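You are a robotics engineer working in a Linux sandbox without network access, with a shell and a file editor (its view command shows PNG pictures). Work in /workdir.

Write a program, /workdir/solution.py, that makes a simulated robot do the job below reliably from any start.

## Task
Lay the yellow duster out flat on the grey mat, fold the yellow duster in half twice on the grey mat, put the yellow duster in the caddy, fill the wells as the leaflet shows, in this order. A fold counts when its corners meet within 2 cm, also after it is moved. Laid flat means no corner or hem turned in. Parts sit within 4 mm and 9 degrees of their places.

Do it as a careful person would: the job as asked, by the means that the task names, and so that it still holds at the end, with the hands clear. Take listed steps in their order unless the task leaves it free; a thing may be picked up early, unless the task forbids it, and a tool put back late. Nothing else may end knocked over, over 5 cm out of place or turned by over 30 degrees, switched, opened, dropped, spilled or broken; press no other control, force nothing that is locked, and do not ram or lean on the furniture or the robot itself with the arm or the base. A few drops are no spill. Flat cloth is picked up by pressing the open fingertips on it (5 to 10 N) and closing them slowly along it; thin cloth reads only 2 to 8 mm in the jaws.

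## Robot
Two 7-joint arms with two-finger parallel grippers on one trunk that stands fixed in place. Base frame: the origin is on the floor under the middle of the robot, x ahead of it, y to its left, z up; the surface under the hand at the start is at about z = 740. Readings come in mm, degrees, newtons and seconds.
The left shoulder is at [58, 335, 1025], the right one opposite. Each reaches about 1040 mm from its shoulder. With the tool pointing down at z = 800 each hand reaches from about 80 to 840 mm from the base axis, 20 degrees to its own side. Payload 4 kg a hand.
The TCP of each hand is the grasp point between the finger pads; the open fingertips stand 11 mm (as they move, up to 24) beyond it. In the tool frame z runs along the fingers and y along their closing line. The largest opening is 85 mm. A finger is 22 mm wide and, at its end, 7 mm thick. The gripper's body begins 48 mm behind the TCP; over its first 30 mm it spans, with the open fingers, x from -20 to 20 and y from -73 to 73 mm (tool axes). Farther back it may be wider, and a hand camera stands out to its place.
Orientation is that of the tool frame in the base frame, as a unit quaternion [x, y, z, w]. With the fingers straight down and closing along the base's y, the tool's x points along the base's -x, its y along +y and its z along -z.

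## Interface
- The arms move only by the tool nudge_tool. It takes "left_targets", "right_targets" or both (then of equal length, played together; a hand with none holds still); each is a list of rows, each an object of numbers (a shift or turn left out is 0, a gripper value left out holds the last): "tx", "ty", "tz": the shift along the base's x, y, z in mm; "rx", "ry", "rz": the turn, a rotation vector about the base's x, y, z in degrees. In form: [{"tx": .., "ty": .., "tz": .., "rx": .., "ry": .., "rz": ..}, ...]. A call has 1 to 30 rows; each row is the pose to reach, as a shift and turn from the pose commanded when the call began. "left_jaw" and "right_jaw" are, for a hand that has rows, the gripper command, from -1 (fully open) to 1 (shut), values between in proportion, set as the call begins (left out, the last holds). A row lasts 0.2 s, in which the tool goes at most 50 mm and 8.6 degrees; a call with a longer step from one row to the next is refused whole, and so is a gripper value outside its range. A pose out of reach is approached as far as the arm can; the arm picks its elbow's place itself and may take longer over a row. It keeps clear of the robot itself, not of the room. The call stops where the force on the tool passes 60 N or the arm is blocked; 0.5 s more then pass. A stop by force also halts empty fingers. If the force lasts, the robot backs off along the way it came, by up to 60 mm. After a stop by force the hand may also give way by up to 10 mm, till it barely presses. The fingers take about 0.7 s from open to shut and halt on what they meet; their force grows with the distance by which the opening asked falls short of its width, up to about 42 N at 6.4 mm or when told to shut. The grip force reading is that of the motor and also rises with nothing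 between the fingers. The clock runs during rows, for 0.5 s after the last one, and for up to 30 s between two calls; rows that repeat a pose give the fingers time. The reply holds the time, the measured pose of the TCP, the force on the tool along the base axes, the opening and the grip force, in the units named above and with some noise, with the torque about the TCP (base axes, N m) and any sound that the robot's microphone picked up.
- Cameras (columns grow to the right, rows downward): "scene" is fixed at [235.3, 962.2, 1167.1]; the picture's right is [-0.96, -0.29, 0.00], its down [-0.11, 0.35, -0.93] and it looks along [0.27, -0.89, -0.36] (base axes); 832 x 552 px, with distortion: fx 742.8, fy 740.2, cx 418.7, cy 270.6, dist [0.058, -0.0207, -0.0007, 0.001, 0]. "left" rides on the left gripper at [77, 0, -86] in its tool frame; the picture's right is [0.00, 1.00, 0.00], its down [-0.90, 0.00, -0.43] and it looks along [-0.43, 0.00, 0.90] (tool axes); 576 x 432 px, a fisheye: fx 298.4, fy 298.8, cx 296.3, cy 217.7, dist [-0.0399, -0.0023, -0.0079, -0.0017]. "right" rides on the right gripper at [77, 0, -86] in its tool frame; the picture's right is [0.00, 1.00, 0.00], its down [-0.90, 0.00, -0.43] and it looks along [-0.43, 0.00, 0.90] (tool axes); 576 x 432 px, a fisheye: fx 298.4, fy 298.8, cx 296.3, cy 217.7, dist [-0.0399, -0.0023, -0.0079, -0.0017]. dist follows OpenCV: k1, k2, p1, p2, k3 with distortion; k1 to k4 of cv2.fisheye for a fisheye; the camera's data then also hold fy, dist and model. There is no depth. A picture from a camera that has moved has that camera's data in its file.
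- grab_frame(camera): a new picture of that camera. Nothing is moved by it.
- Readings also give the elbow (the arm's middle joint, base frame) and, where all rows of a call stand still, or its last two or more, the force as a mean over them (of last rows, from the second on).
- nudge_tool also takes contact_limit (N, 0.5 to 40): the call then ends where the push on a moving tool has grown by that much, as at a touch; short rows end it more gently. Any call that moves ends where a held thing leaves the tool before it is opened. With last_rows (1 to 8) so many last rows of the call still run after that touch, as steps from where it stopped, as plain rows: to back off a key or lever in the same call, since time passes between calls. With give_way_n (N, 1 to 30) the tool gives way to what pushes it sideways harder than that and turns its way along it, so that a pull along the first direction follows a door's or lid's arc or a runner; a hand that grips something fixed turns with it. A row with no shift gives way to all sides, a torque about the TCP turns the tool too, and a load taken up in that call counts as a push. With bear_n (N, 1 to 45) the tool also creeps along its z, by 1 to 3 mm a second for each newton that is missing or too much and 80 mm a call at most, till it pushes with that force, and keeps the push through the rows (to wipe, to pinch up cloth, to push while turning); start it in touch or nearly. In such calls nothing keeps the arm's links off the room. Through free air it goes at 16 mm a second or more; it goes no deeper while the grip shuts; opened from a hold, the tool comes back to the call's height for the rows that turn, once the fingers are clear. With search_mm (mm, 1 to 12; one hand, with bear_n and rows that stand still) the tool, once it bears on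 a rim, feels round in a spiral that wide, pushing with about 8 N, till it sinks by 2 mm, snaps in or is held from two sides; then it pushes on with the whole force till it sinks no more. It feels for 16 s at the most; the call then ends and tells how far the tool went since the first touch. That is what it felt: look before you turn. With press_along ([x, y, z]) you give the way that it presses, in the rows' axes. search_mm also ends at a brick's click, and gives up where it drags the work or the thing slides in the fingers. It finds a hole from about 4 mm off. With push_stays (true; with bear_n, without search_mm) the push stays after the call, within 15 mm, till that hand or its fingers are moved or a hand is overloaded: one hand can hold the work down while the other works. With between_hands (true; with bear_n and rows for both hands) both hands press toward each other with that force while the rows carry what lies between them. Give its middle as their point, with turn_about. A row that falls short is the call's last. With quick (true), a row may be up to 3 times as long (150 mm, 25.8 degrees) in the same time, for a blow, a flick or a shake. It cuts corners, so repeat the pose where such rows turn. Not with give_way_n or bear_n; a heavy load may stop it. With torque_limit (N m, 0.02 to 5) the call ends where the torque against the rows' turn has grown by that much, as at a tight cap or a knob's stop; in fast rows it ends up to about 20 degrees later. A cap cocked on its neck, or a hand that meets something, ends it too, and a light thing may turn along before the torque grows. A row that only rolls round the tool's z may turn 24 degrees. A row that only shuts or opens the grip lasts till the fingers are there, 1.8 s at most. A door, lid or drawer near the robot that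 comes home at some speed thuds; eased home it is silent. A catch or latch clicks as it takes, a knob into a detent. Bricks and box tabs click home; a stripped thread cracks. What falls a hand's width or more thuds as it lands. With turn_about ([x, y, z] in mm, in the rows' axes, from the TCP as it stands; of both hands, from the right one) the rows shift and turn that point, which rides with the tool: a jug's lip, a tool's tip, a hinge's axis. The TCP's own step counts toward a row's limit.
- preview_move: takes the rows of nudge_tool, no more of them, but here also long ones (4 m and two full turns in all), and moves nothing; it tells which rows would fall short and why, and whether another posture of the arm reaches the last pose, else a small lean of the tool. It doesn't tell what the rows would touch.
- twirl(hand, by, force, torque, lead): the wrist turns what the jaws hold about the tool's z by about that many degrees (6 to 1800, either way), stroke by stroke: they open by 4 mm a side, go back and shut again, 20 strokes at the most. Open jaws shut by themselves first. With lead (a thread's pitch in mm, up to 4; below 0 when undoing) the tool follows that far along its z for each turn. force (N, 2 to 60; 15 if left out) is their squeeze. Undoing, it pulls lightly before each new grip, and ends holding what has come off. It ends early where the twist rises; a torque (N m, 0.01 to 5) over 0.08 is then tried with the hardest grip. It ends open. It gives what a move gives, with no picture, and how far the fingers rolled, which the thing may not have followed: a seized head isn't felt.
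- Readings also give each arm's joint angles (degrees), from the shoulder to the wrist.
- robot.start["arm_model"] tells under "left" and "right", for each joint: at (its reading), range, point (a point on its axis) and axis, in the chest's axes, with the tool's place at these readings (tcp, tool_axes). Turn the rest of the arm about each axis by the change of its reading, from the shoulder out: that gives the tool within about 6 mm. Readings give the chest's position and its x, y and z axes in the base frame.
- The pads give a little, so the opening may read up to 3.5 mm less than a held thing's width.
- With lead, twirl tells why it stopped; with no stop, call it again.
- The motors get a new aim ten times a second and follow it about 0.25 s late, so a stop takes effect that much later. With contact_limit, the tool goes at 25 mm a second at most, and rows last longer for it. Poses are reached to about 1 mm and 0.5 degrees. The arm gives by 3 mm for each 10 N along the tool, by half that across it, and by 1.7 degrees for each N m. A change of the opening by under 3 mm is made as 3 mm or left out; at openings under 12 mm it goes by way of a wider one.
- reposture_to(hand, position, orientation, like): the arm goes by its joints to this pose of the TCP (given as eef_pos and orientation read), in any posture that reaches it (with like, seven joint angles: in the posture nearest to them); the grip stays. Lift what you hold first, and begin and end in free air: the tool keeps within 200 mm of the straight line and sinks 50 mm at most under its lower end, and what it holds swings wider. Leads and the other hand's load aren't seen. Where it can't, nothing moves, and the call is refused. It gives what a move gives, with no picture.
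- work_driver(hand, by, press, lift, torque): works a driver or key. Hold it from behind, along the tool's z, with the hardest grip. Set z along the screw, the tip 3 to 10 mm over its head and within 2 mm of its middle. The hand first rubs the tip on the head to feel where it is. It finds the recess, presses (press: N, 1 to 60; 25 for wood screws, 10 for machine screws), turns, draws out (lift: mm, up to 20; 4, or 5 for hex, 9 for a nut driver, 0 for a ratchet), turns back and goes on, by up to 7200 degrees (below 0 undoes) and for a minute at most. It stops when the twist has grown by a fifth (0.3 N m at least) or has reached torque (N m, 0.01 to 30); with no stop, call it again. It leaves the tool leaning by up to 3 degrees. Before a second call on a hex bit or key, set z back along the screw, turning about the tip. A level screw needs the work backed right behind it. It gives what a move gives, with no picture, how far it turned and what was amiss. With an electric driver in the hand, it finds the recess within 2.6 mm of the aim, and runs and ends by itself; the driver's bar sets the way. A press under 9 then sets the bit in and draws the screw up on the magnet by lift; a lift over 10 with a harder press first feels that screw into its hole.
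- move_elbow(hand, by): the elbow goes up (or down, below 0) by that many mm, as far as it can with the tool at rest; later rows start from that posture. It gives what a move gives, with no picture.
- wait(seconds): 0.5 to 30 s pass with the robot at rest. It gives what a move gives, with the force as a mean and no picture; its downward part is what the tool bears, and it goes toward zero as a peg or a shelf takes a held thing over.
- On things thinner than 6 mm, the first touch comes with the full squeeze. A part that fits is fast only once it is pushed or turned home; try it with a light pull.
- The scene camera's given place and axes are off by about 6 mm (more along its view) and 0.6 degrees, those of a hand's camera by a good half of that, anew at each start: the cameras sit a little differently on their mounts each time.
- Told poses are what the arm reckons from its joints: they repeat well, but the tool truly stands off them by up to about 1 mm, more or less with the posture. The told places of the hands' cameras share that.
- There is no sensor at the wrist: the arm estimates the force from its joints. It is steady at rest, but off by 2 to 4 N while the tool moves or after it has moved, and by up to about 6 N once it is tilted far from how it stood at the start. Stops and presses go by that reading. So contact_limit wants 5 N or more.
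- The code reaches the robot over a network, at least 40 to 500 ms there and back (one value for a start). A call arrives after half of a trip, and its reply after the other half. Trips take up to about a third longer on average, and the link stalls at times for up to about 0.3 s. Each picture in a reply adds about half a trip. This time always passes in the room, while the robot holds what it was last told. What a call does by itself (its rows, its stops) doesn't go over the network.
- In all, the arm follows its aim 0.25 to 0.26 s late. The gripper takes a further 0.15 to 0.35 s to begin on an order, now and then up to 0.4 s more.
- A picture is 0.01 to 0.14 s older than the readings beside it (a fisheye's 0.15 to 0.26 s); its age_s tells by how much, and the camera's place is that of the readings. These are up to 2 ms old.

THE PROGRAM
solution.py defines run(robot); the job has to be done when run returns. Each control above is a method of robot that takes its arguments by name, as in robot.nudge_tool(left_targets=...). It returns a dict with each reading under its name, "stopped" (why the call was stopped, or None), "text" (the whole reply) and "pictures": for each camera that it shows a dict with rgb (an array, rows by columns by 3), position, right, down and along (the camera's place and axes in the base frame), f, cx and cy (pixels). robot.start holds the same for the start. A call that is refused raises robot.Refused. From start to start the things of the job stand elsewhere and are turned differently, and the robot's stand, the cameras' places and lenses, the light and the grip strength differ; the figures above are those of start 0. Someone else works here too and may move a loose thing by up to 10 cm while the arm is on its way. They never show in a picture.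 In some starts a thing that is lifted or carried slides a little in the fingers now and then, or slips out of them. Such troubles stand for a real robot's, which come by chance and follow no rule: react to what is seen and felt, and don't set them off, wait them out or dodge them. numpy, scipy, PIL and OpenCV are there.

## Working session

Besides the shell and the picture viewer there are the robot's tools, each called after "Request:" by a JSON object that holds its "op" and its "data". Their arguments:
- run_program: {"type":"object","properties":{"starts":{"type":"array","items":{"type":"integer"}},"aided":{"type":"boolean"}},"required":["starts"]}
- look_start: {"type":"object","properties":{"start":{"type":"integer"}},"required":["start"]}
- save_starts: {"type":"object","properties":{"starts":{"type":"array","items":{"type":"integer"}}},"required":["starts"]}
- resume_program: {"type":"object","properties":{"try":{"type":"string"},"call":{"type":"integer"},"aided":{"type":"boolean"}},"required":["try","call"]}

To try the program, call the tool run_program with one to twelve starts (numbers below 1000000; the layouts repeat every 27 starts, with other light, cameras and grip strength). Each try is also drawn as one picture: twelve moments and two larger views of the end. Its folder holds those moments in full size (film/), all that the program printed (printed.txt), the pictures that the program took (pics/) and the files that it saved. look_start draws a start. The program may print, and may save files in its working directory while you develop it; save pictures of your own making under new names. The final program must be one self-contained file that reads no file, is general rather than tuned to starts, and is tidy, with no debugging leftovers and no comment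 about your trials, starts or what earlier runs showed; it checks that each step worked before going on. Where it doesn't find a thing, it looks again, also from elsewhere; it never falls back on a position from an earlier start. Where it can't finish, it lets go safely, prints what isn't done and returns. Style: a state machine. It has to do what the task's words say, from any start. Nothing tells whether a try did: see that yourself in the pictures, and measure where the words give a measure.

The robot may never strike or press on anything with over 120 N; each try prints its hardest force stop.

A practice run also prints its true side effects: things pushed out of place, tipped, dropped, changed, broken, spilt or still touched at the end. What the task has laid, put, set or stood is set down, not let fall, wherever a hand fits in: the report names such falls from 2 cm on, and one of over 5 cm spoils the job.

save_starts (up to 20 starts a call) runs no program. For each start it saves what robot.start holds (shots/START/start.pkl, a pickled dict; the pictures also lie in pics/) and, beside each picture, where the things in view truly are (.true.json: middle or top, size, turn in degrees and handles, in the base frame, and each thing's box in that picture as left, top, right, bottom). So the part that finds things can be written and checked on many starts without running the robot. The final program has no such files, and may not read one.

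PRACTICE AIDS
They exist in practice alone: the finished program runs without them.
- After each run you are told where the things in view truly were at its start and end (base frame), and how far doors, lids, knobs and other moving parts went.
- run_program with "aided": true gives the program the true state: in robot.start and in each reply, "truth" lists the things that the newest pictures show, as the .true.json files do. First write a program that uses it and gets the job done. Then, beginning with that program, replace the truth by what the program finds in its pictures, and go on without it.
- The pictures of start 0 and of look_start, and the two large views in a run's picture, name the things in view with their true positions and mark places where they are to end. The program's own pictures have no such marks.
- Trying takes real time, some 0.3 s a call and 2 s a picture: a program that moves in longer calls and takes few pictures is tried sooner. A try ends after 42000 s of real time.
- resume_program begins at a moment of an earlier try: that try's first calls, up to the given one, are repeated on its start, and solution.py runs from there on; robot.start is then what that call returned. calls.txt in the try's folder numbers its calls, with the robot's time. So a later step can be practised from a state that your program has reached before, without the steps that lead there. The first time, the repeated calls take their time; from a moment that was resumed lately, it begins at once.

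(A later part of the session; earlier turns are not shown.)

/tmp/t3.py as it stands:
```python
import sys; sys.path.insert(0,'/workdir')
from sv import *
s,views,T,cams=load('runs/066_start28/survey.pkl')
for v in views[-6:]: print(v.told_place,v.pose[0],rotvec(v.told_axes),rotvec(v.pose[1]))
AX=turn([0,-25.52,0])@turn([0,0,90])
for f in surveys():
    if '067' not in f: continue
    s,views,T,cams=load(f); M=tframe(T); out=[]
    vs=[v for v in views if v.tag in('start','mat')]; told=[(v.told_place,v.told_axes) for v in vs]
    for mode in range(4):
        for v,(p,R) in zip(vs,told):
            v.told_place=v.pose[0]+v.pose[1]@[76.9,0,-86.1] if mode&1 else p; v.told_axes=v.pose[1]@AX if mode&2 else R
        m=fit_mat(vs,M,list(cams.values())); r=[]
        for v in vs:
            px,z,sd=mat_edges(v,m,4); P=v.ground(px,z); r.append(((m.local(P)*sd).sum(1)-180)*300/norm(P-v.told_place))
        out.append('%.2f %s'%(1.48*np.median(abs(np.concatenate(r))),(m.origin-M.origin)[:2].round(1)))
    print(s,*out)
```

```bash
cd /workdir && ls && ls src dev && wc -l src/*.py && cat dev/x4.py dev/t3.py dev/x2.py dev/resume.py
```

```text
__pycache__
bl.sh
build.py
crop.py
dev
devlib.py
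f2.sh
lg.sh
lib.py
lk.sh
log.txt
mont.py
pics
pics.py
pr.sh
runs
sh.sh
shots
solution.py
src
st.sh
start0
sv.py
tr.sh
tr2.sh
truth.py
v
dev:
_b.py
_bt.py
_c.py
_cv.py
_f2.py
_leaf.py
_rim.py
_smoke.py
_strip.py
_t_b.py
_t_p.py
_v.py
bot.py
bottles.pkl
calib.pkl
flat.py
h_cloth_082.py.txt
h_cloth_scoop.py.txt
lay.py
log.py
mats.pkl
mock.py
resume.py
src_087
starts.py
survey.py
t1.py
t2.py
t3.py
var.py
x2.py
x3.py
x4.py

src:
a_geometry.py
b_robot.py
c_mat.py
d_duster.py
e_fit.py
e_things.py
f_caddy.py
g_bottles.py
h_cloth.py
i_plan.py
j_fill.py
y_job.py
   99 src/a_geometry.py
  339 src/b_robot.py
  127 src/c_mat.py
   68 src/d_duster.py
   86 src/e_fit.py
   46 src/e_things.py
   74 src/f_caddy.py
   87 src/g_bottles.py
  429 src/h_cloth.py
  125 src/i_plan.py
  197 src/j_fill.py
   48 src/y_job.py
 1725 total
def TC(self): return self.mat.local(TRUTH['yellow duster']['own_corners'])
def slanted(self,hand,point,angle,lean=35,distance=140):
    way=toward(self.mat.yaw+angle)
    return self.rig.viewpoint(hand,self.mat.world(point),self.mat.yaw+180+angle,distance,-lean*way)
def nip(self,hand,point,by,lean=15):
    rig,mat=self.rig,self.mat; tool=mat.tool(180,0,lean)
    pose=pad_at(mat.world(point)+mat.ey*7,tool,0,-mat.ey)
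    rig.fly({hand:raised(pose,25)},{hand:0},TABLE_Z+70); rig.go({hand:raised(pose,2)}); rig.press([hand])
    rig.wipe({hand:(by+1.3*unit(by))@mat.axes}); rig.rise([hand],30)
def see_corner(self,point):
    self.rig.fly({RIGHT:slanted(self,RIGHT,point,-45)},{RIGHT:0},TABLE_Z+70); self.rig.look(RIGHT); return TC(self)
def neaten(self):
    self.park(LEFT)
    c=see_corner(self,self.duster.corner(-45)+[-10,15,0])
    for k,ref in ((1,(0,3)),(2,(0,1,3))):
        goal=level(c[list(ref)].mean(0)); by=goal-level(c[k]); self.note('nip',k,by.round())
        nip(self,RIGHT,level(c[k])+[-16,5 if k==1 else 10,2],by); c=see_corner(self,goal+[-5,8,2])
FROM='088'
def then(job):
    job.duster=job.see_mat_top(-75,-60)
    return lambda: neaten(job)
# experiment: second fold by the strip's end, outer finger on the mat
OPEN2=38; BEYOND=4; STOP=0; TILT=5; INX={LEFT:14,RIGHT:-14}
def pinch2(self, places, opening, steps, drift):
    self.go({h:[raised(p,z) for z in (20,1)] for h,p in places.items()}); self.press(places)
    last=opening
    for gap in [*np.linspace(opening, 13, steps + 1)[1:], 0]:
        by=drift*(last-max(gap,2))/2; last=gap
        self.nudge({h:[{"tx":by[0]*k,"ty":by[1]*k} for k in ((0,1) if gap else (0,0.5,1))] for h in places}, dict.fromkeys(places,gap), **PRESS)
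        if gap and abs(gap-20)<3: JOB.peek()
    self.ease(places); self.tighten(places)
def fold_twice(self):
    hem,left,right=self.see_strip()
    rig,mat,patch=self.rig,self.mat,self.duster
    def sides(y): return {LEFT:INX[LEFT]-patch.extent(180,y-15,y+15),RIGHT:patch.extent(0,y-15,y+15)+INX[RIGHT]}
    xs,goal=sides(left-25),sides(right+25)
    ends={h:patch.extent(90,xs[h]-8,xs[h]+8) for h in HANDS}; stops={h:-patch.extent(270,goal[h]-8,goal[h]+8) for h in HANDS}
    self.note("xs",xs,'goal',goal,ends,stops)
    tools={LEFT:mat.tool(0,0,-TILT),RIGHT:mat.tool(180,0,-TILT)}
    places={h:pad_at(mat.at(xs[h],ends[h]+BEYOND,0),tools[h],OPEN2,mat.ey) for h in HANDS}
    rig.fly({h:raised(places[h],40) for h in HANDS},dict.fromkeys(HANDS,OPEN2))
    self.peek()
    pinch2(rig,places,OPEN2,5,-mat.ey)
    self.peek()
    flap=OPEN2-BEYOND; y0=left-flap; y1=right+flap+STOP
    def path(*steps):
        def pose(h,v,z,lean):
            t=np.clip((y0-v)/(y0-y1),0,1)
            return tips_on(mat.at(xs[h]+(goal[h]-xs[h])*t,v+(ends[h]-left)*(1-t)+(stops[h]-right)*t,z),mat.tool(0 if h==LEFT else 180,0,lean),0)
        return {h:[pose(h,*s) for s in steps] for h in HANDS}
    rig.carry(path((y0-10,30,-TILT)),step=10); self.peek()
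    rig.carry(path((y0-50,68,0),((y0+y1)/2,82,0),(y1+50,60,0),(y1+15,25,0),(y1,12,0)),step=10); self.peek()
    rig.move(path((y1-12,12,0)),dict.fromkeys(HANDS,30),step=4); self.peek()
    rig.move(path((y1-52,12,0)),step=6); self.peek()
    rig.move(path((y1-56,80,0)),step=15)
    return self.check_packet
Job.fold_twice=traced(fold_twice)
# resume harness: FROM = run number; then(job) gives the first state
def run(robot):
    global JOB
    n=int(os.getcwd().split('start')[-1]); s=pickle.load(open(f'/workdir/runs/{FROM}_start{n}/state.pkl','rb'))
    spy=Spy(robot); first=pickle.load(open('/workdir/shots/0/start.pkl','rb'))
    spy.start={'arm_model':first['arm_model'],'chest position':first['chest position'],**robot.start,'pictures':first['pictures']}
    JOB=job=Job(spy); job.mat=Frame(*s['mat'])
    for h,(mount,gains) in s['cameras'].items(): job.rig.cameras[h].mount,job.rig.cameras[h].gains=mount,gains
    if 'left_eef_pos' not in robot.start: job.rig.call('wait',seconds=0.5)
    job.survey=lambda: then(job)
    job.run(); log('## end',job.rig.robot.n,rel())
```

```bash
cd /workdir && cat src/h_cloth.py
```

```text
# ---------------------------------------------------------------- handling the duster

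PINCH = 46.0
GATHER = 38.0
SEQ, Y_HEM, Y_SPINE, SKEW = 0, -2, -2, 0
GRIPS = {LEFT: np.array([23.0, -23, 0]), RIGHT: np.array([-20.0, -30, 0])}
PLEATS = {LEFT: -45, RIGHT: 0}
LEANS = {LEFT: (10, 50), RIGHT: (10, 44)}
CORNER_WAYS = np.array([toward(angle) for angle in (-45, 45, 135, 225)])
PRESS = {"bear_n": 7, "press_along": [0, 0, -1]}
SIGN = {LEFT: 1, RIGHT: -1}


def pad_at(point, tool, opening, outward):
    """The pose that has the outer pad's end over the point, the finger's lowest edge at its height."""
    across = tool[:, 1] * np.sign(tool[:, 1] @ outward)
    lift = max(0.0, -7 * across[2]) + 11 * abs(tool[2, 0])
    return point - tool[:, 2] * tip_length(opening) - across * opening / 2 + UP * lift, tool


def way_off_rim(site, point, wanted):
    """The tug at the point, nearest to the wanted one, that leaves the site all on the mat or all off it."""
    def beyond(points):
        over = np.abs(points[..., :2]) - MAT_HALF
        return np.where(over.max(-1) > 0, norm(np.maximum(over, 0)), over.max(-1))

    for size, angle in itertools.product(range(0, 61, 6), range(0, 360, 30)):
        by, margin = wanted + size * toward(angle), 5 if size else 0
        track = beyond(point + np.linspace(0, 1, 20)[:, None] * by)
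        climbs = ((track[1:] < 14) & (track[1:] < track[:-1] - 0.01) & (track[:-1] > 0)).any()
        if not climbs and (beyond(site + by).min() > 9 + margin or beyond(site + by).max() < -5 - margin):
            return by
    return wanted


class ClothHands(Rig):
    """The grips for cloth."""

    def press(self, hands):
        for _ in range(4):
            self.hold(hands, rows=3, **PRESS)
            if all(self.force(hand)[2] > PRESS["bear_n"] - 2.5 for hand in hands):
                return
        raise Setback("the fingertips found nothing to press on")

    def check_grip(self, hands, least=0.6):
        for hand in hands:
            if self.opening(hand) < least:
                raise Setback(f"the {hand} hand does not hold the duster")

    def touch(self, places, opening):
        """Bring the fingertips down on the places, which are points with tools, and press."""
        self.go({hand: [tips_on(point + UP * z, tool, opening) for z in (30, 2)] for hand, (point, tool) in places.items()})
        self.press(places)

    def ease(self, hands):
        """Rise until the fingertips are just clear."""
        heights = {hand: self.pose(hand)[0][2] + 1.2 for hand in hands}
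        for _ in range(6):
            pressing = [hand for hand in hands if self.pose(hand)[0][2] < heights[hand]]
            if pressing:
                self.nudge({hand: [{"tz": 3.0}] for hand in pressing})

    def tighten(self, hands):
        """Shut again those fingers that have halted short of their full squeeze."""
        weak = [hand for hand in hands if self.squeeze(hand) < 12]
        for opening in (5, 0) if weak else ():
            self.hold(weak, dict.fromkeys(weak, opening))

    def pinch(self, places, opening, steps=0):
        """Press the open fingertips on the cloth and close them slowly along it."""
        self.touch(places, opening)
        for gap in np.linspace(opening, 13, steps + 1)[1:]:
            self.hold(places, dict.fromkeys(places, gap), **PRESS)
        self.hold(places, dict.fromkeys(places, 0), rows=2, **PRESS)
        self.ease(places)
        self.tighten(places)

    def unpinch(self, hands, opening):
        """Open the fingers along the cloth, so that its pleat is spread out again."""
        self.press(hands)
        self.hold(hands, dict.fromkeys(hands, opening), rows=2, **PRESS)
        self.rise(hands, 30)

    def wipe(self, shifts, jaws=None):
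        """Slide the fingertips along the cloth, pressing on it."""
        count = int(max(norm(by) for by in shifts.values()) / 8) + 1
        shares = np.minimum(np.arange(1, count + 2) / count, 1)[:30]
        self.nudge({hand: [{"tx": by[0] * k, "ty": by[1] * k} for k in shares] for hand, by in shifts.items()}, jaws, **PRESS)

    def tug(self, tugs):
        """Drag the top layer with the shut fingertips. Each hand has a point and a shift."""
        places, other = {}, None
        for hand, (point, by) in sorted(tugs.items(), reverse=True):
            outward = unit(level(point - self.arms[hand].shoulder))
            tools = [attitude(180 - 70 * SIGN[hand], lean * outward) for lean in range(0, 46, 5)]
            tool = self.roomy(hand, tools, lambda tool: [tips_on(point + k * by + UP * 50, tool, 0) for k in (0, 1)], 8, other)
            places[hand], other = (point, tool), tips_on(point + by / 2 + UP * 25, tool, 0)
        self.fly({hand: tips_on(point + UP * 40, tool, 0) for hand, (point, tool) in places.items()}, dict.fromkeys(tugs, 0), TABLE_Z + 90)
        self.touch(places, 0)
        self.wipe({hand: by for hand, (_, by) in tugs.items()})
        self.rise(tugs, 50)

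    def rise(self, hands, height):
        self.nudge({hand: [{"tz": height * k} for k in (0.3, 1.0)] for hand in hands})

    def carry(self, paths, **options):
        """Move with the cloth in the hands, and check that it is still there."""
        stopped = self.move(paths, **{"swing": 5, **options})
        self.check_grip(paths)
        if stopped:
            raise Setback(f"a move with the duster was stopped: {stopped}")


class DusterSteps:
    """The states that bring the duster from the table into the caddy."""

    def park(self, *hands):
        self.rig.fly({hand: (self.mat.at(-80, SIGN[hand] * 290, 240), self.mat.tool(180 - SIGN[hand] * 50)) for hand in hands})

    def see_mat_top(self, x, y):
        """The duster on the mat, seen by the left hand from more places until its whole outline is known."""
        self.park(RIGHT)
        views = []
        for shift in ((0, 20), (0, -35), (0, 85), (-80, 0), (80, 0)):
            self.rig.fly({LEFT: self.rig.viewpoint(LEFT, self.mat.at(x + shift[0], y + shift[1]), 90, 380)}, {LEFT: 4})
            views.append(self.rig.look(LEFT))
            patch = Patch(views, self.mat, (-300, 300), (-300, 300))
            if patch.is_edge.all():
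                break
        return patch

    def find_duster(self):
        """Look for the duster beside the mat, from more places until its left corners are seen."""
        views, aim = [], self.mat.at(160, -310)
        for yaw, distance in ((290, 400), (200, 400), (120, 400), (200, 480)):
            views.append(self.rig.look_at(RIGHT, aim, yaw, distance))
            try:
                patch = Patch(views[::-1], self.mat, (-300, 600), (-620, 300), -3)
            except Setback:
                aim = self.mat.at(0, -150)
                continue
            aim = self.mat.world(patch.centre)
            if all(corner is not None for corner in patch.corners()[1:3]) and patch.is_edge.mean() > 0.85:
                self.duster = patch
                return self.clear_corners
        raise Setback("the duster's corners were not found")

    def left_edge(self):
        """The duster's left corners by the hand that takes them, and that edge's frame."""
        far, near = self.duster.corners()[1:3]
        return {LEFT: near, RIGHT: far}, Frame([0, 0, 0], heading(far - near))

    def corner_pose(self, hand, point, turned, other=None):
        """The pose at a corner, the left edge being turned so far; the hand leans as little as its room allows."""
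        way = toward(self.mat.yaw + turned + PLEATS[hand])
        poses = [tips_on(point, attitude(heading(way) + 180, lean * way), 0) for lean in range(*LEANS[hand], 2)]
        return self.rig.roomy(hand, poses, lambda pose: [pose], 8, other)

    def corner_paths(self, steps):
        """Both hands' poses for steps that give each hand's point and how far the left edge is turned."""
        right = [self.corner_pose(RIGHT, points[RIGHT], turned) for points, turned in steps]
        left = [self.corner_pose(LEFT, points[LEFT], turned, other) for (points, turned), other in zip(steps, right)]
        return {LEFT: left, RIGHT: right}

    def clear_corners(self):
        """Tug a corner aside if it is too far away, or if its pinch would lie across the mat's rim."""
        corners, edge = self.left_edge()

        def in_reach(pull):
            return all(self.rig.arms[hand].slack(self.corner_pose(hand, self.mat.world(
                corner + edge.world(GRIPS[hand]) - edge.ex * pull), edge.yaw)) > 4 for hand, corner in corners.items())

        pull = 0 if in_reach(0) else next((pull + 25 for pull in range(10, 200, 10) if in_reach(pull)), 0)
        for hand, corner in corners.items():
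            site = corner + edge.world([GRIPS[hand] + toward(PLEATS[hand] + 90) * across * (GATHER / 2 + 7) - [drawn, 0, 0]
                                        for across in (-1, 0, 1) for drawn in (0, 14 * (hand == RIGHT))])
            point = corner + edge.at(SIGN[hand] * 14, -14)
            by = way_off_rim(site, point, -edge.ex * pull * (hand == LEFT))
            if norm(by) > 0:
                self.rig.tug({RIGHT: (self.mat.world(point + UP * 3), by @ self.mat.axes)})
                return self.find_duster
        return self.lay_flat

    def pinch_corner(self, hand, corner, edge, tool):
        """Look at the corner again from close by, then pinch it."""
        rig, mat = self.rig, self.mat
        behind = mat.world(corner + edge.world(GRIPS[hand])) - tool @ [20, 0, 65]
        rig.fly({hand: tips_on(behind + UP * 15, tool, GATHER)}, {hand: GATHER}, TABLE_Z + 90)
        near = [(value - 70, value + 70) for value in corner[:2]]
        seen = Patch([rig.look(hand)], mat, *near, corner[2]).corner(edge.yaw + 90 + 45 * SIGN[hand])
        if seen is None or norm(seen - corner) > 35:
            raise Setback("the duster's corner is not where it was")
        point = mat.world(seen + edge.world(GRIPS[hand]))
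        rig.pinch({hand: (point + UP * 2, tool)}, GATHER)
        rig.check_grip([hand], 1.0)
        return point

    def lay_flat(self):
        """Pinch the two left corners, let the duster hang out beside the mat and draw it down onto it."""
        rig, mat = self.rig, self.mat
        corners, edge = self.left_edge()
        above = self.corner_paths([({hand: mat.world(corners[hand] + edge.world(GRIPS[hand])) + UP * 30 for hand in HANDS}, edge.yaw)])
        rig.fly({RIGHT: self.corner_pose(RIGHT, mat.world(corners[RIGHT] + [-30, -60, 100]), edge.yaw)}, height=TABLE_Z + 120)
        grips = {LEFT: self.pinch_corner(LEFT, corners[LEFT], edge, above[LEFT][0][1])}
        grips[RIGHT] = self.pinch_corner(RIGHT, corners[RIGHT] - edge.ex * GATHER / 3, edge, above[RIGHT][0][1])

        outward = {LEFT: toward(mat.yaw + 135), RIGHT: mat.ey}
        ends = {hand: mat.world(GRIPS[hand] + [-SIGN[hand] * DUSTER / 2, DUSTER / 2, 1]) - outward[hand] * GATHER / 2 for hand in HANDS}
        hung = {hand: ends[hand] - mat.ey * 280 + UP * (mat.local(ends[hand])[1] + 160) for hand in HANDS}

        def short_of(points, *ways):
            return [({hand: points[hand] - mat.ey * back + UP * z for hand in HANDS}, 0) for back, z in ways]

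        rig.carry(self.corner_paths([({hand: grips[hand] + (hung[hand] - grips[hand]) * [t, t, t ** 0.7] for hand in HANDS},
                                      edge.yaw * (1 - t)) for t in np.linspace(0, 1, 9)[1:]]), step=25)
        rig.carry(self.corner_paths(short_of(hung, (-20, -30)) + short_of(ends, (50, 60), (-25, 30))), step=20)
        rig.carry(self.corner_paths(short_of(ends, (-46, 8))), step=8)
        rig.hold(HANDS, dict.fromkeys(HANDS, GATHER))
        rig.rise(HANDS, 50)
        self.stretches = 0
        return self.check_flat

    def note(self, *a):
        pass

    def peek(self):
        pass

    def check_flat(self):
        """Go on to fold if the duster lies square and flat."""
        self.duster = patch = self.see_mat_top(-10, (30, 0, 15)[min(self.stretches, 2)])
        corners = patch.corners(0)
        if any(corner is None for corner in corners):
            raise Setback("a corner of the duster is hidden")
        sides = norm(np.roll(corners, -1, 0) - corners)
        self.note(sides.round(), patch.hollows(corners).round(), round(patch.area / DUSTER ** 2, 3))
        if self.stretches > 1 and min(sides) > DUSTER - 10 and max(patch.hollows(corners)) < 15 and np.abs(corners).max() < MAT_HALF - 12:
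            return self.fold_once
        return self.stretch

    def stretch(self):
        """Draw the two corners of a side to their places. The first pull, at the right side, unrolls the left hem."""
        corners = self.duster.corners(0)
        gaps = level(CORNER_WAYS * (DUSTER / np.sqrt(2) + 1) - corners)
        sides = [{LEFT: 3, RIGHT: 0}, {LEFT: 2, RIGHT: 1}, {LEFT: 2, RIGHT: 3}, {LEFT: 1, RIGHT: 0}]
        if self.stretches == 0:
            gaps[:, 1] -= 18
        pair = sides[self.stretches] if self.stretches < 2 else max(
            sides, key=lambda pair: sum(norm(gaps[k]) + gaps[k] @ CORNER_WAYS[k] for k in pair.values()))
        self.stretches += 1
        self.rig.tug({hand: (self.mat.world(corners[k] - CORNER_WAYS[k] * 18), gaps[k] @ self.mat.axes) for hand, k in pair.items()})
        return self.check_flat

    def crease_places(self, grips, tools):
        """For each hand its grip in the base frame, and its tool turned to the crease between the grips."""
        askew = turn(UP * wrap(4 * heading(grips[LEFT] - grips[RIGHT])) / 4)
        return {hand: (self.mat.world(grips[hand]), askew @ tools[hand]) for hand in HANDS}

    def lift_crease(self, places):
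        """Lift the pinched crease a little. A hand that has missed it pinches again, further in."""
        rig, inward = self.rig, unit(places[RIGHT][0] - places[LEFT][0])
        for further in (6, 12, 18):
            rig.rise(HANDS, 25)
            lost = [hand for hand in HANDS if rig.opening(hand) < 1.0]
            self.note("lost", lost, rig.opening(LEFT), rig.opening(RIGHT))
            if not lost:
                return
            rig.nudge({hand: [{"tz": 0.0 if hand in lost else -22.0}] * 2 for hand in HANDS}, dict.fromkeys(lost, PINCH))
            rig.pinch({hand: (places[hand][0] + further * SIGN[hand] * inward, places[hand][1]) for hand in lost}, PINCH, 7)
        rig.check_grip(HANDS, 1.0)

    def double(self, grips, tools, way, hems, lay=((-45, 150), (-25, 136), (-3, 116), (39, 76), (85, 28), (101, 10), (126, 9))):
        """Let the halves hang from the pinched crease, and lay them down along the way.

        Grips and way are in the mat's frame; the hems come to lie that far along the way.
        """
        rig, mat = self.rig, self.mat
        across = np.abs(np.cross(way, UP))
        apart = np.sign((grips[LEFT] - grips[RIGHT]) @ across)
        sides = {hand: grips[hand] @ across for hand in HANDS}

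        def path(*steps):
            poses = {LEFT: [], RIGHT: []}
            for (along, z), hand in itertools.product(steps, (RIGHT, LEFT)):
                point = mat.world(way * (hems + along) + across * sides[hand] + UP * z)
                choices = [tips_on(point, turn(np.cross(UP, lean * way @ mat.axes)) @ tools[hand], 0) for lean in (12, 18, 6, 24, 0, 30, -6, -12)]
                poses[hand].append(rig.roomy(hand, choices, lambda pose: [pose], 4, poses[RIGHT][-1] if hand == LEFT else None))
            return poses

        hung = lay[0]
        rig.carry({hand: [raised(rig.pose(hand), 45)] + poses for hand, poses in path(hung).items()}, step=20)
        pulls = []
        while len(pulls) < 6 and (len(pulls) < 2 or pulls[-1] < pulls[0] + 1.5) and max(pulls, default=0) < 3.5:
            sides = {hand: sides[hand] + 1.5 * apart * SIGN[hand] for hand in HANDS}
            rig.carry(path(hung))
            pulls.append((rig.force(RIGHT) - rig.force(LEFT)) @ (across @ mat.axes) * apart / 2)
        self.peek()
        rig.carry(path(*lay[1:]), step=10)
        self.peek()
        rig.move(path((134, 12)), dict.fromkeys(HANDS, 22), step=4)
        rig.move(path((162, 16), (166, 80)), step=10)

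    def fold_once(self):
        """Fold by the middles of the side edges. The far half comes on top, the hems to the mat's middle."""
        rig, patch = self.rig, self.duster
        corners = patch.corners()
        grips = {LEFT: (corners[1] + corners[2]) / 2, RIGHT: (corners[0] + corners[3]) / 2}
        for hand, grip in grips.items():
            grip[1] = SIGN[hand] * (patch.extent(90 * SIGN[hand], grip[0] - 35, grip[0] + 35) - 14)
        tools = {LEFT: self.mat.tool(90), RIGHT: self.mat.tool(270)}
        places = self.crease_places(grips, tools)
        rig.fly({hand: tips_on(point + UP * 50, tool, PINCH) for hand, (point, tool) in places.items()}, dict.fromkeys(HANDS, PINCH))
        rig.pinch(places, PINCH, 7)
        self.peek()
        self.lift_crease(places)
        self.double(grips, tools, np.array([-1.0, 0, 0]), np.clip(self.mat.origin[0] - 580, 0, 24))
        self.smoothings = 0
        return self.check_strip

    def see_strip(self):
        """How far the hems lie, and their left and right ends."""
        self.duster = patch = self.see_mat_top(-75, 0)
        hem = patch.extent(0, -100, 100)
        ends = patch.outline[patch.outline[:, 0] > hem - 45, 1]
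        if abs(patch.span(0, -100, 100) - DUSTER / 2) > 25 or abs(np.ptp(ends) - DUSTER) > 35:
            raise Setback("the duster is not folded in half")
        return hem, np.percentile(ends, 97), np.percentile(ends, 3)

    def check_strip(self):
        """Draw out a wrinkle in the upper half. Then draw its hem back a little, so that the lower one can be pinched."""
        hem, left, right = self.see_strip()
        mat, patch = self.mat, self.duster
        longer = max(patch.extent(0, left - 36, left - 24) - patch.extent(0, left - 7, left - 3), 4)
        shear = left - right - DUSTER - longer / 2
        self.note("strip", round(left), round(right), "longer %.0f shear %.0f" % (longer, shear))
        wrinkled = shear > 9 and self.smoothings < 2
        shifts = [(7, shear + 5), (4, shear + 5)] if wrinkled else [(-7 - 1.15 * longer, 5), (-11, 5)]
        self.rig.tug({hand: (mat.at(hem - 65, y, 3), x * mat.ex + across * mat.ey)
                      for hand, y, (x, across) in zip(HANDS, (left - 35 - shear, right + 35), shifts)})
        self.smoothings += 1
        return self.check_strip if wrinkled else self.fold_twice

    def fold_twice(self):
        """Fold by the middles of the spine and the hems. There the lower hem stands out, and is pinched."""
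        hem, left, right = self.see_strip()
        rig, mat, patch, y = self.rig, self.mat, self.duster, (left + right) / 2
        grips = {LEFT: np.array([3 - patch.extent(180, y - 20, y + 20), y + Y_SPINE, 3]),
                 RIGHT: np.array([patch.extent(0, y - 20, y + 20) - 2, y + Y_HEM, 1])}
        self.note("grips", grips[LEFT].round(1), grips[RIGHT].round(1), round(left - right))
        tools = {LEFT: mat.tool(0), RIGHT: rig.roomy(RIGHT, [mat.tool(180, -lean) for lean in (16, 13, 10, 7)],
                                                     lambda tool: [tips_on(mat.world(grips[RIGHT]), tool, PINCH)], 8)}
        above = {hand: tips_on(mat.world(grips[hand]) + UP * 50, tools[hand], PINCH) for hand in HANDS}
        if SEQ == 1:
            places = self.crease_places(grips, tools)
            rig.fly(above, dict.fromkeys(HANDS, PINCH))
            rig.pinch({RIGHT: places[RIGHT]}, PINCH, 7)
            self.peek()
            rig.pinch({LEFT: places[LEFT]}, PINCH, 7)
        else:
            above[RIGHT] = rig.roomy(RIGHT, [(mat.world(grips[RIGHT]) - tool @ (220 * CLEAR_SIGHT + CAMERA_AT), tool)
                                             for tool in (tools[RIGHT], mat.tool(180, -6), mat.tool(180))], lambda pose: [pose])
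            rig.fly(above, dict.fromkeys(HANDS, PINCH))
            for tries_left in (2, 1, 0):
                rig.pinch({LEFT: (mat.world(grips[LEFT]), tools[LEFT])}, PINCH, 7)
                view = rig.look(RIGHT)
                corners = [Patch([view], mat, (hem - 90, hem + 50), sorted((y + 50 * sign, y + 200 * sign)), 2).corner(50 * sign) for sign in (1, -1)]
                if any(corner is None for corner in corners):
                    raise Setback("a corner of the duster is hidden")
                skew = np.subtract(*norm(level(corners - grips[LEFT]))) - SKEW
                self.note("skew %.1f" % skew, np.round(corners)[:, :2].ravel(), rig.opening(LEFT))
                if abs(skew) < 5.5 and rig.opening(LEFT) > 1 or not tries_left:
                    break
                rig.unpinch([LEFT], PINCH)
                grips[LEFT][1] += np.clip(0.35 * skew, -4, 4)
                self.peek()
            middle = np.mean(corners, axis=0)[1]
            grips[RIGHT] = np.array([Patch([view], mat, (hem - 60, hem + 50), (y - 60, y + 60)).extent(0, middle - 10, middle + 10) - 2, middle + Y_HEM, 1])
            self.note("hem", grips[RIGHT].round(1))
            places = self.crease_places(grips, tools)
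            rig.pinch({RIGHT: places[RIGHT]}, PINCH, 7)
        self.peek()
        self.lift_crease(places)
        self.double(grips, tools, np.array([0, 1.0, 0]), np.clip(-mat.origin[1] - 130, -120, -40))
        return self.check_packet

    def check_packet(self):
        """Go on if the duster is down to a quarter."""
        self.duster = patch = self.see_mat_top(-75, 30)
        self.note("packet", np.round(patch.size), round(patch.yaw), round(patch.area / DUSTER ** 2, 3))
        if max(patch.size) > DUSTER / 2 + 45:
            raise Setback("the duster is not folded twice")
        return self.stow

    def stow(self):
        """Take the duster by its fold, with one finger under it, and draw it into the caddy's bay."""
        rig, mat = self.rig, self.mat
        self.park(RIGHT)
        self.see_caddy()
        bay, (x, y, _) = Frame(self.caddy.at(BAY_X, 0, -CADDY_DEPTH), self.caddy.yaw), self.duster.centre
        rig.fly({LEFT: rig.viewpoint(LEFT, mat.at(x, y + 75), 180, 220)}, {LEFT: 50})
        fold = mat.at(x, Patch([rig.look(LEFT)], mat, (-300, 300), (-300, 300), 12).extent(90, x - 15, x + 15))

        def reach(way, z, opening):
            return {LEFT: pad_at(fold - mat.ey * way + UP * z, mat.tool(180, 0, -45), opening, mat.ey)}

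        def path(*steps):
            return {LEFT: [tips_at(bay.at(0, y, z), bay.tool(180, 0, -lean)) for y, z, lean in steps]}

        rig.fly(reach(-15, 50, 50))
        rig.go(reach(-15, 1, 50), step=12)
        rig.go(reach(4, 1, 50), step=4)
        for opening in (42, 34, 26, 18, 10, 0):
            rig.move(reach(4, 1 + (50 - opening) / 12, opening), {LEFT: opening}, step=2)
        rig.tighten([LEFT])
        self.peek()
        rig.carry({LEFT: tips_at(fold + UP * 45, mat.tool(180, 0, -45))}, step=10)
        self.peek()
        rig.carry(path((-120, 48, 45), (-20, 48, 35)), step=12)
        self.peek()
        rig.carry(path((50, 35, 20), (72, 14, 10)), step=10)
        self.peek()
        rig.move(path((72, 20, 10)), {LEFT: 20}, step=4)
        rig.move(path((78, 45, 10), (84, 120, 0)), step=12)
        return self.check_stowed

    def check_stowed(self):
        self.rig.look_at(LEFT, self.caddy.at(BAY_X, 0), 90, 300)
        return self.find_bottles
```

Request:
{"op": "resume_program", "data": {"try": "091_start351", "call": 170, "aided": true}}

```text
start 351: the program ran to its end; ended at 303 s after 20 calls; force stops 0; side effects: none; picture: runs/092_start351/film.png
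truly, at the start (base frame, mm): yellow duster middle [739.0, -464.0, 741.0], its own corners [[927.0, -582.0, 741.0], [858.0, -287.0, 742.0], [562.0, -350.0, 744.0], [630.0, -644.0, 738.0]], 100% lying open; grey mat top [545.0, -169.0, 744.0], turned -91.0 degrees; caddy top [466.0, 158.0, 746.0], turned -89.0 degrees; caddy middle [515.0, 159.0, 755.0], turned -89.0 degrees; silver paint bottle middle [384.0, 324.0, 783.0], turned 54.0 degrees; gold paint bottle middle [563.0, 388.0, 783.0], turned -92.0 degrees; black paint bottle middle [565.0, 322.0, 783.0], turned 179.0 degrees; white glue bottle middle [426.0, 380.0, 792.0], turned -155.0 degrees; red paint dauber middle [505.0, 299.0, 776.0], turned -138.0 degrees; blue paint dauber middle [513.0, 457.0, 751.0], turned 176.0 degrees; green paint dauber middle [411.0, 445.0, 770.0], turned -172.0 degrees; orange paint dauber middle [483.0, 378.0, 776.0], turned -108.0 degrees; grey mat middle [545.0, -169.0, 742.0], turned -91.0 degrees; bottle board middle [523.0, 361.0, 743.0], turned -93.0 degrees; caddy leaflet middle [871.0, 126.0, 873.0], turned -99.0 degrees
truly, at the end (base frame, mm): yellow duster middle [478.0, -257.0, 748.0], its own corners [[542.0, -345.0, 745.0], [547.0, -345.0, 746.0], [540.0, -327.0, 749.0], [540.0, -318.0, 745.0]], 28% lying open; grey mat top [545.0, -170.0, 744.0], turned -91.0 degrees; caddy top [466.0, 158.0, 746.0], turned -89.0 degrees; caddy middle [515.0, 159.0, 755.0], turned -89.0 degrees; silver paint bottle middle [384.0, 324.0, 783.0], turned 54.0 degrees; gold paint bottle middle [563.0, 388.0, 783.0], turned -92.0 degrees; black paint bottle middle [565.0, 322.0, 783.0], turned 179.0 degrees; white glue bottle middle [426.0, 380.0, 792.0], turned -155.0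 degrees; red paint dauber middle [505.0, 299.0, 776.0], turned -138.0 degrees; blue paint dauber middle [513.0, 457.0, 751.0], turned 176.0 degrees; green paint dauber middle [411.0, 445.0, 770.0], turned -172.0 degrees; orange paint dauber middle [483.0, 378.0, 776.0], turned -108.0 degrees; grey mat middle [545.0, -170.0, 742.0], turned -91.0 degrees; bottle board middle [523.0, 361.0, 743.0], turned -93.0 degrees; caddy leaflet middle [871.0, 126.0, 873.0], turned -99.0 degrees
```

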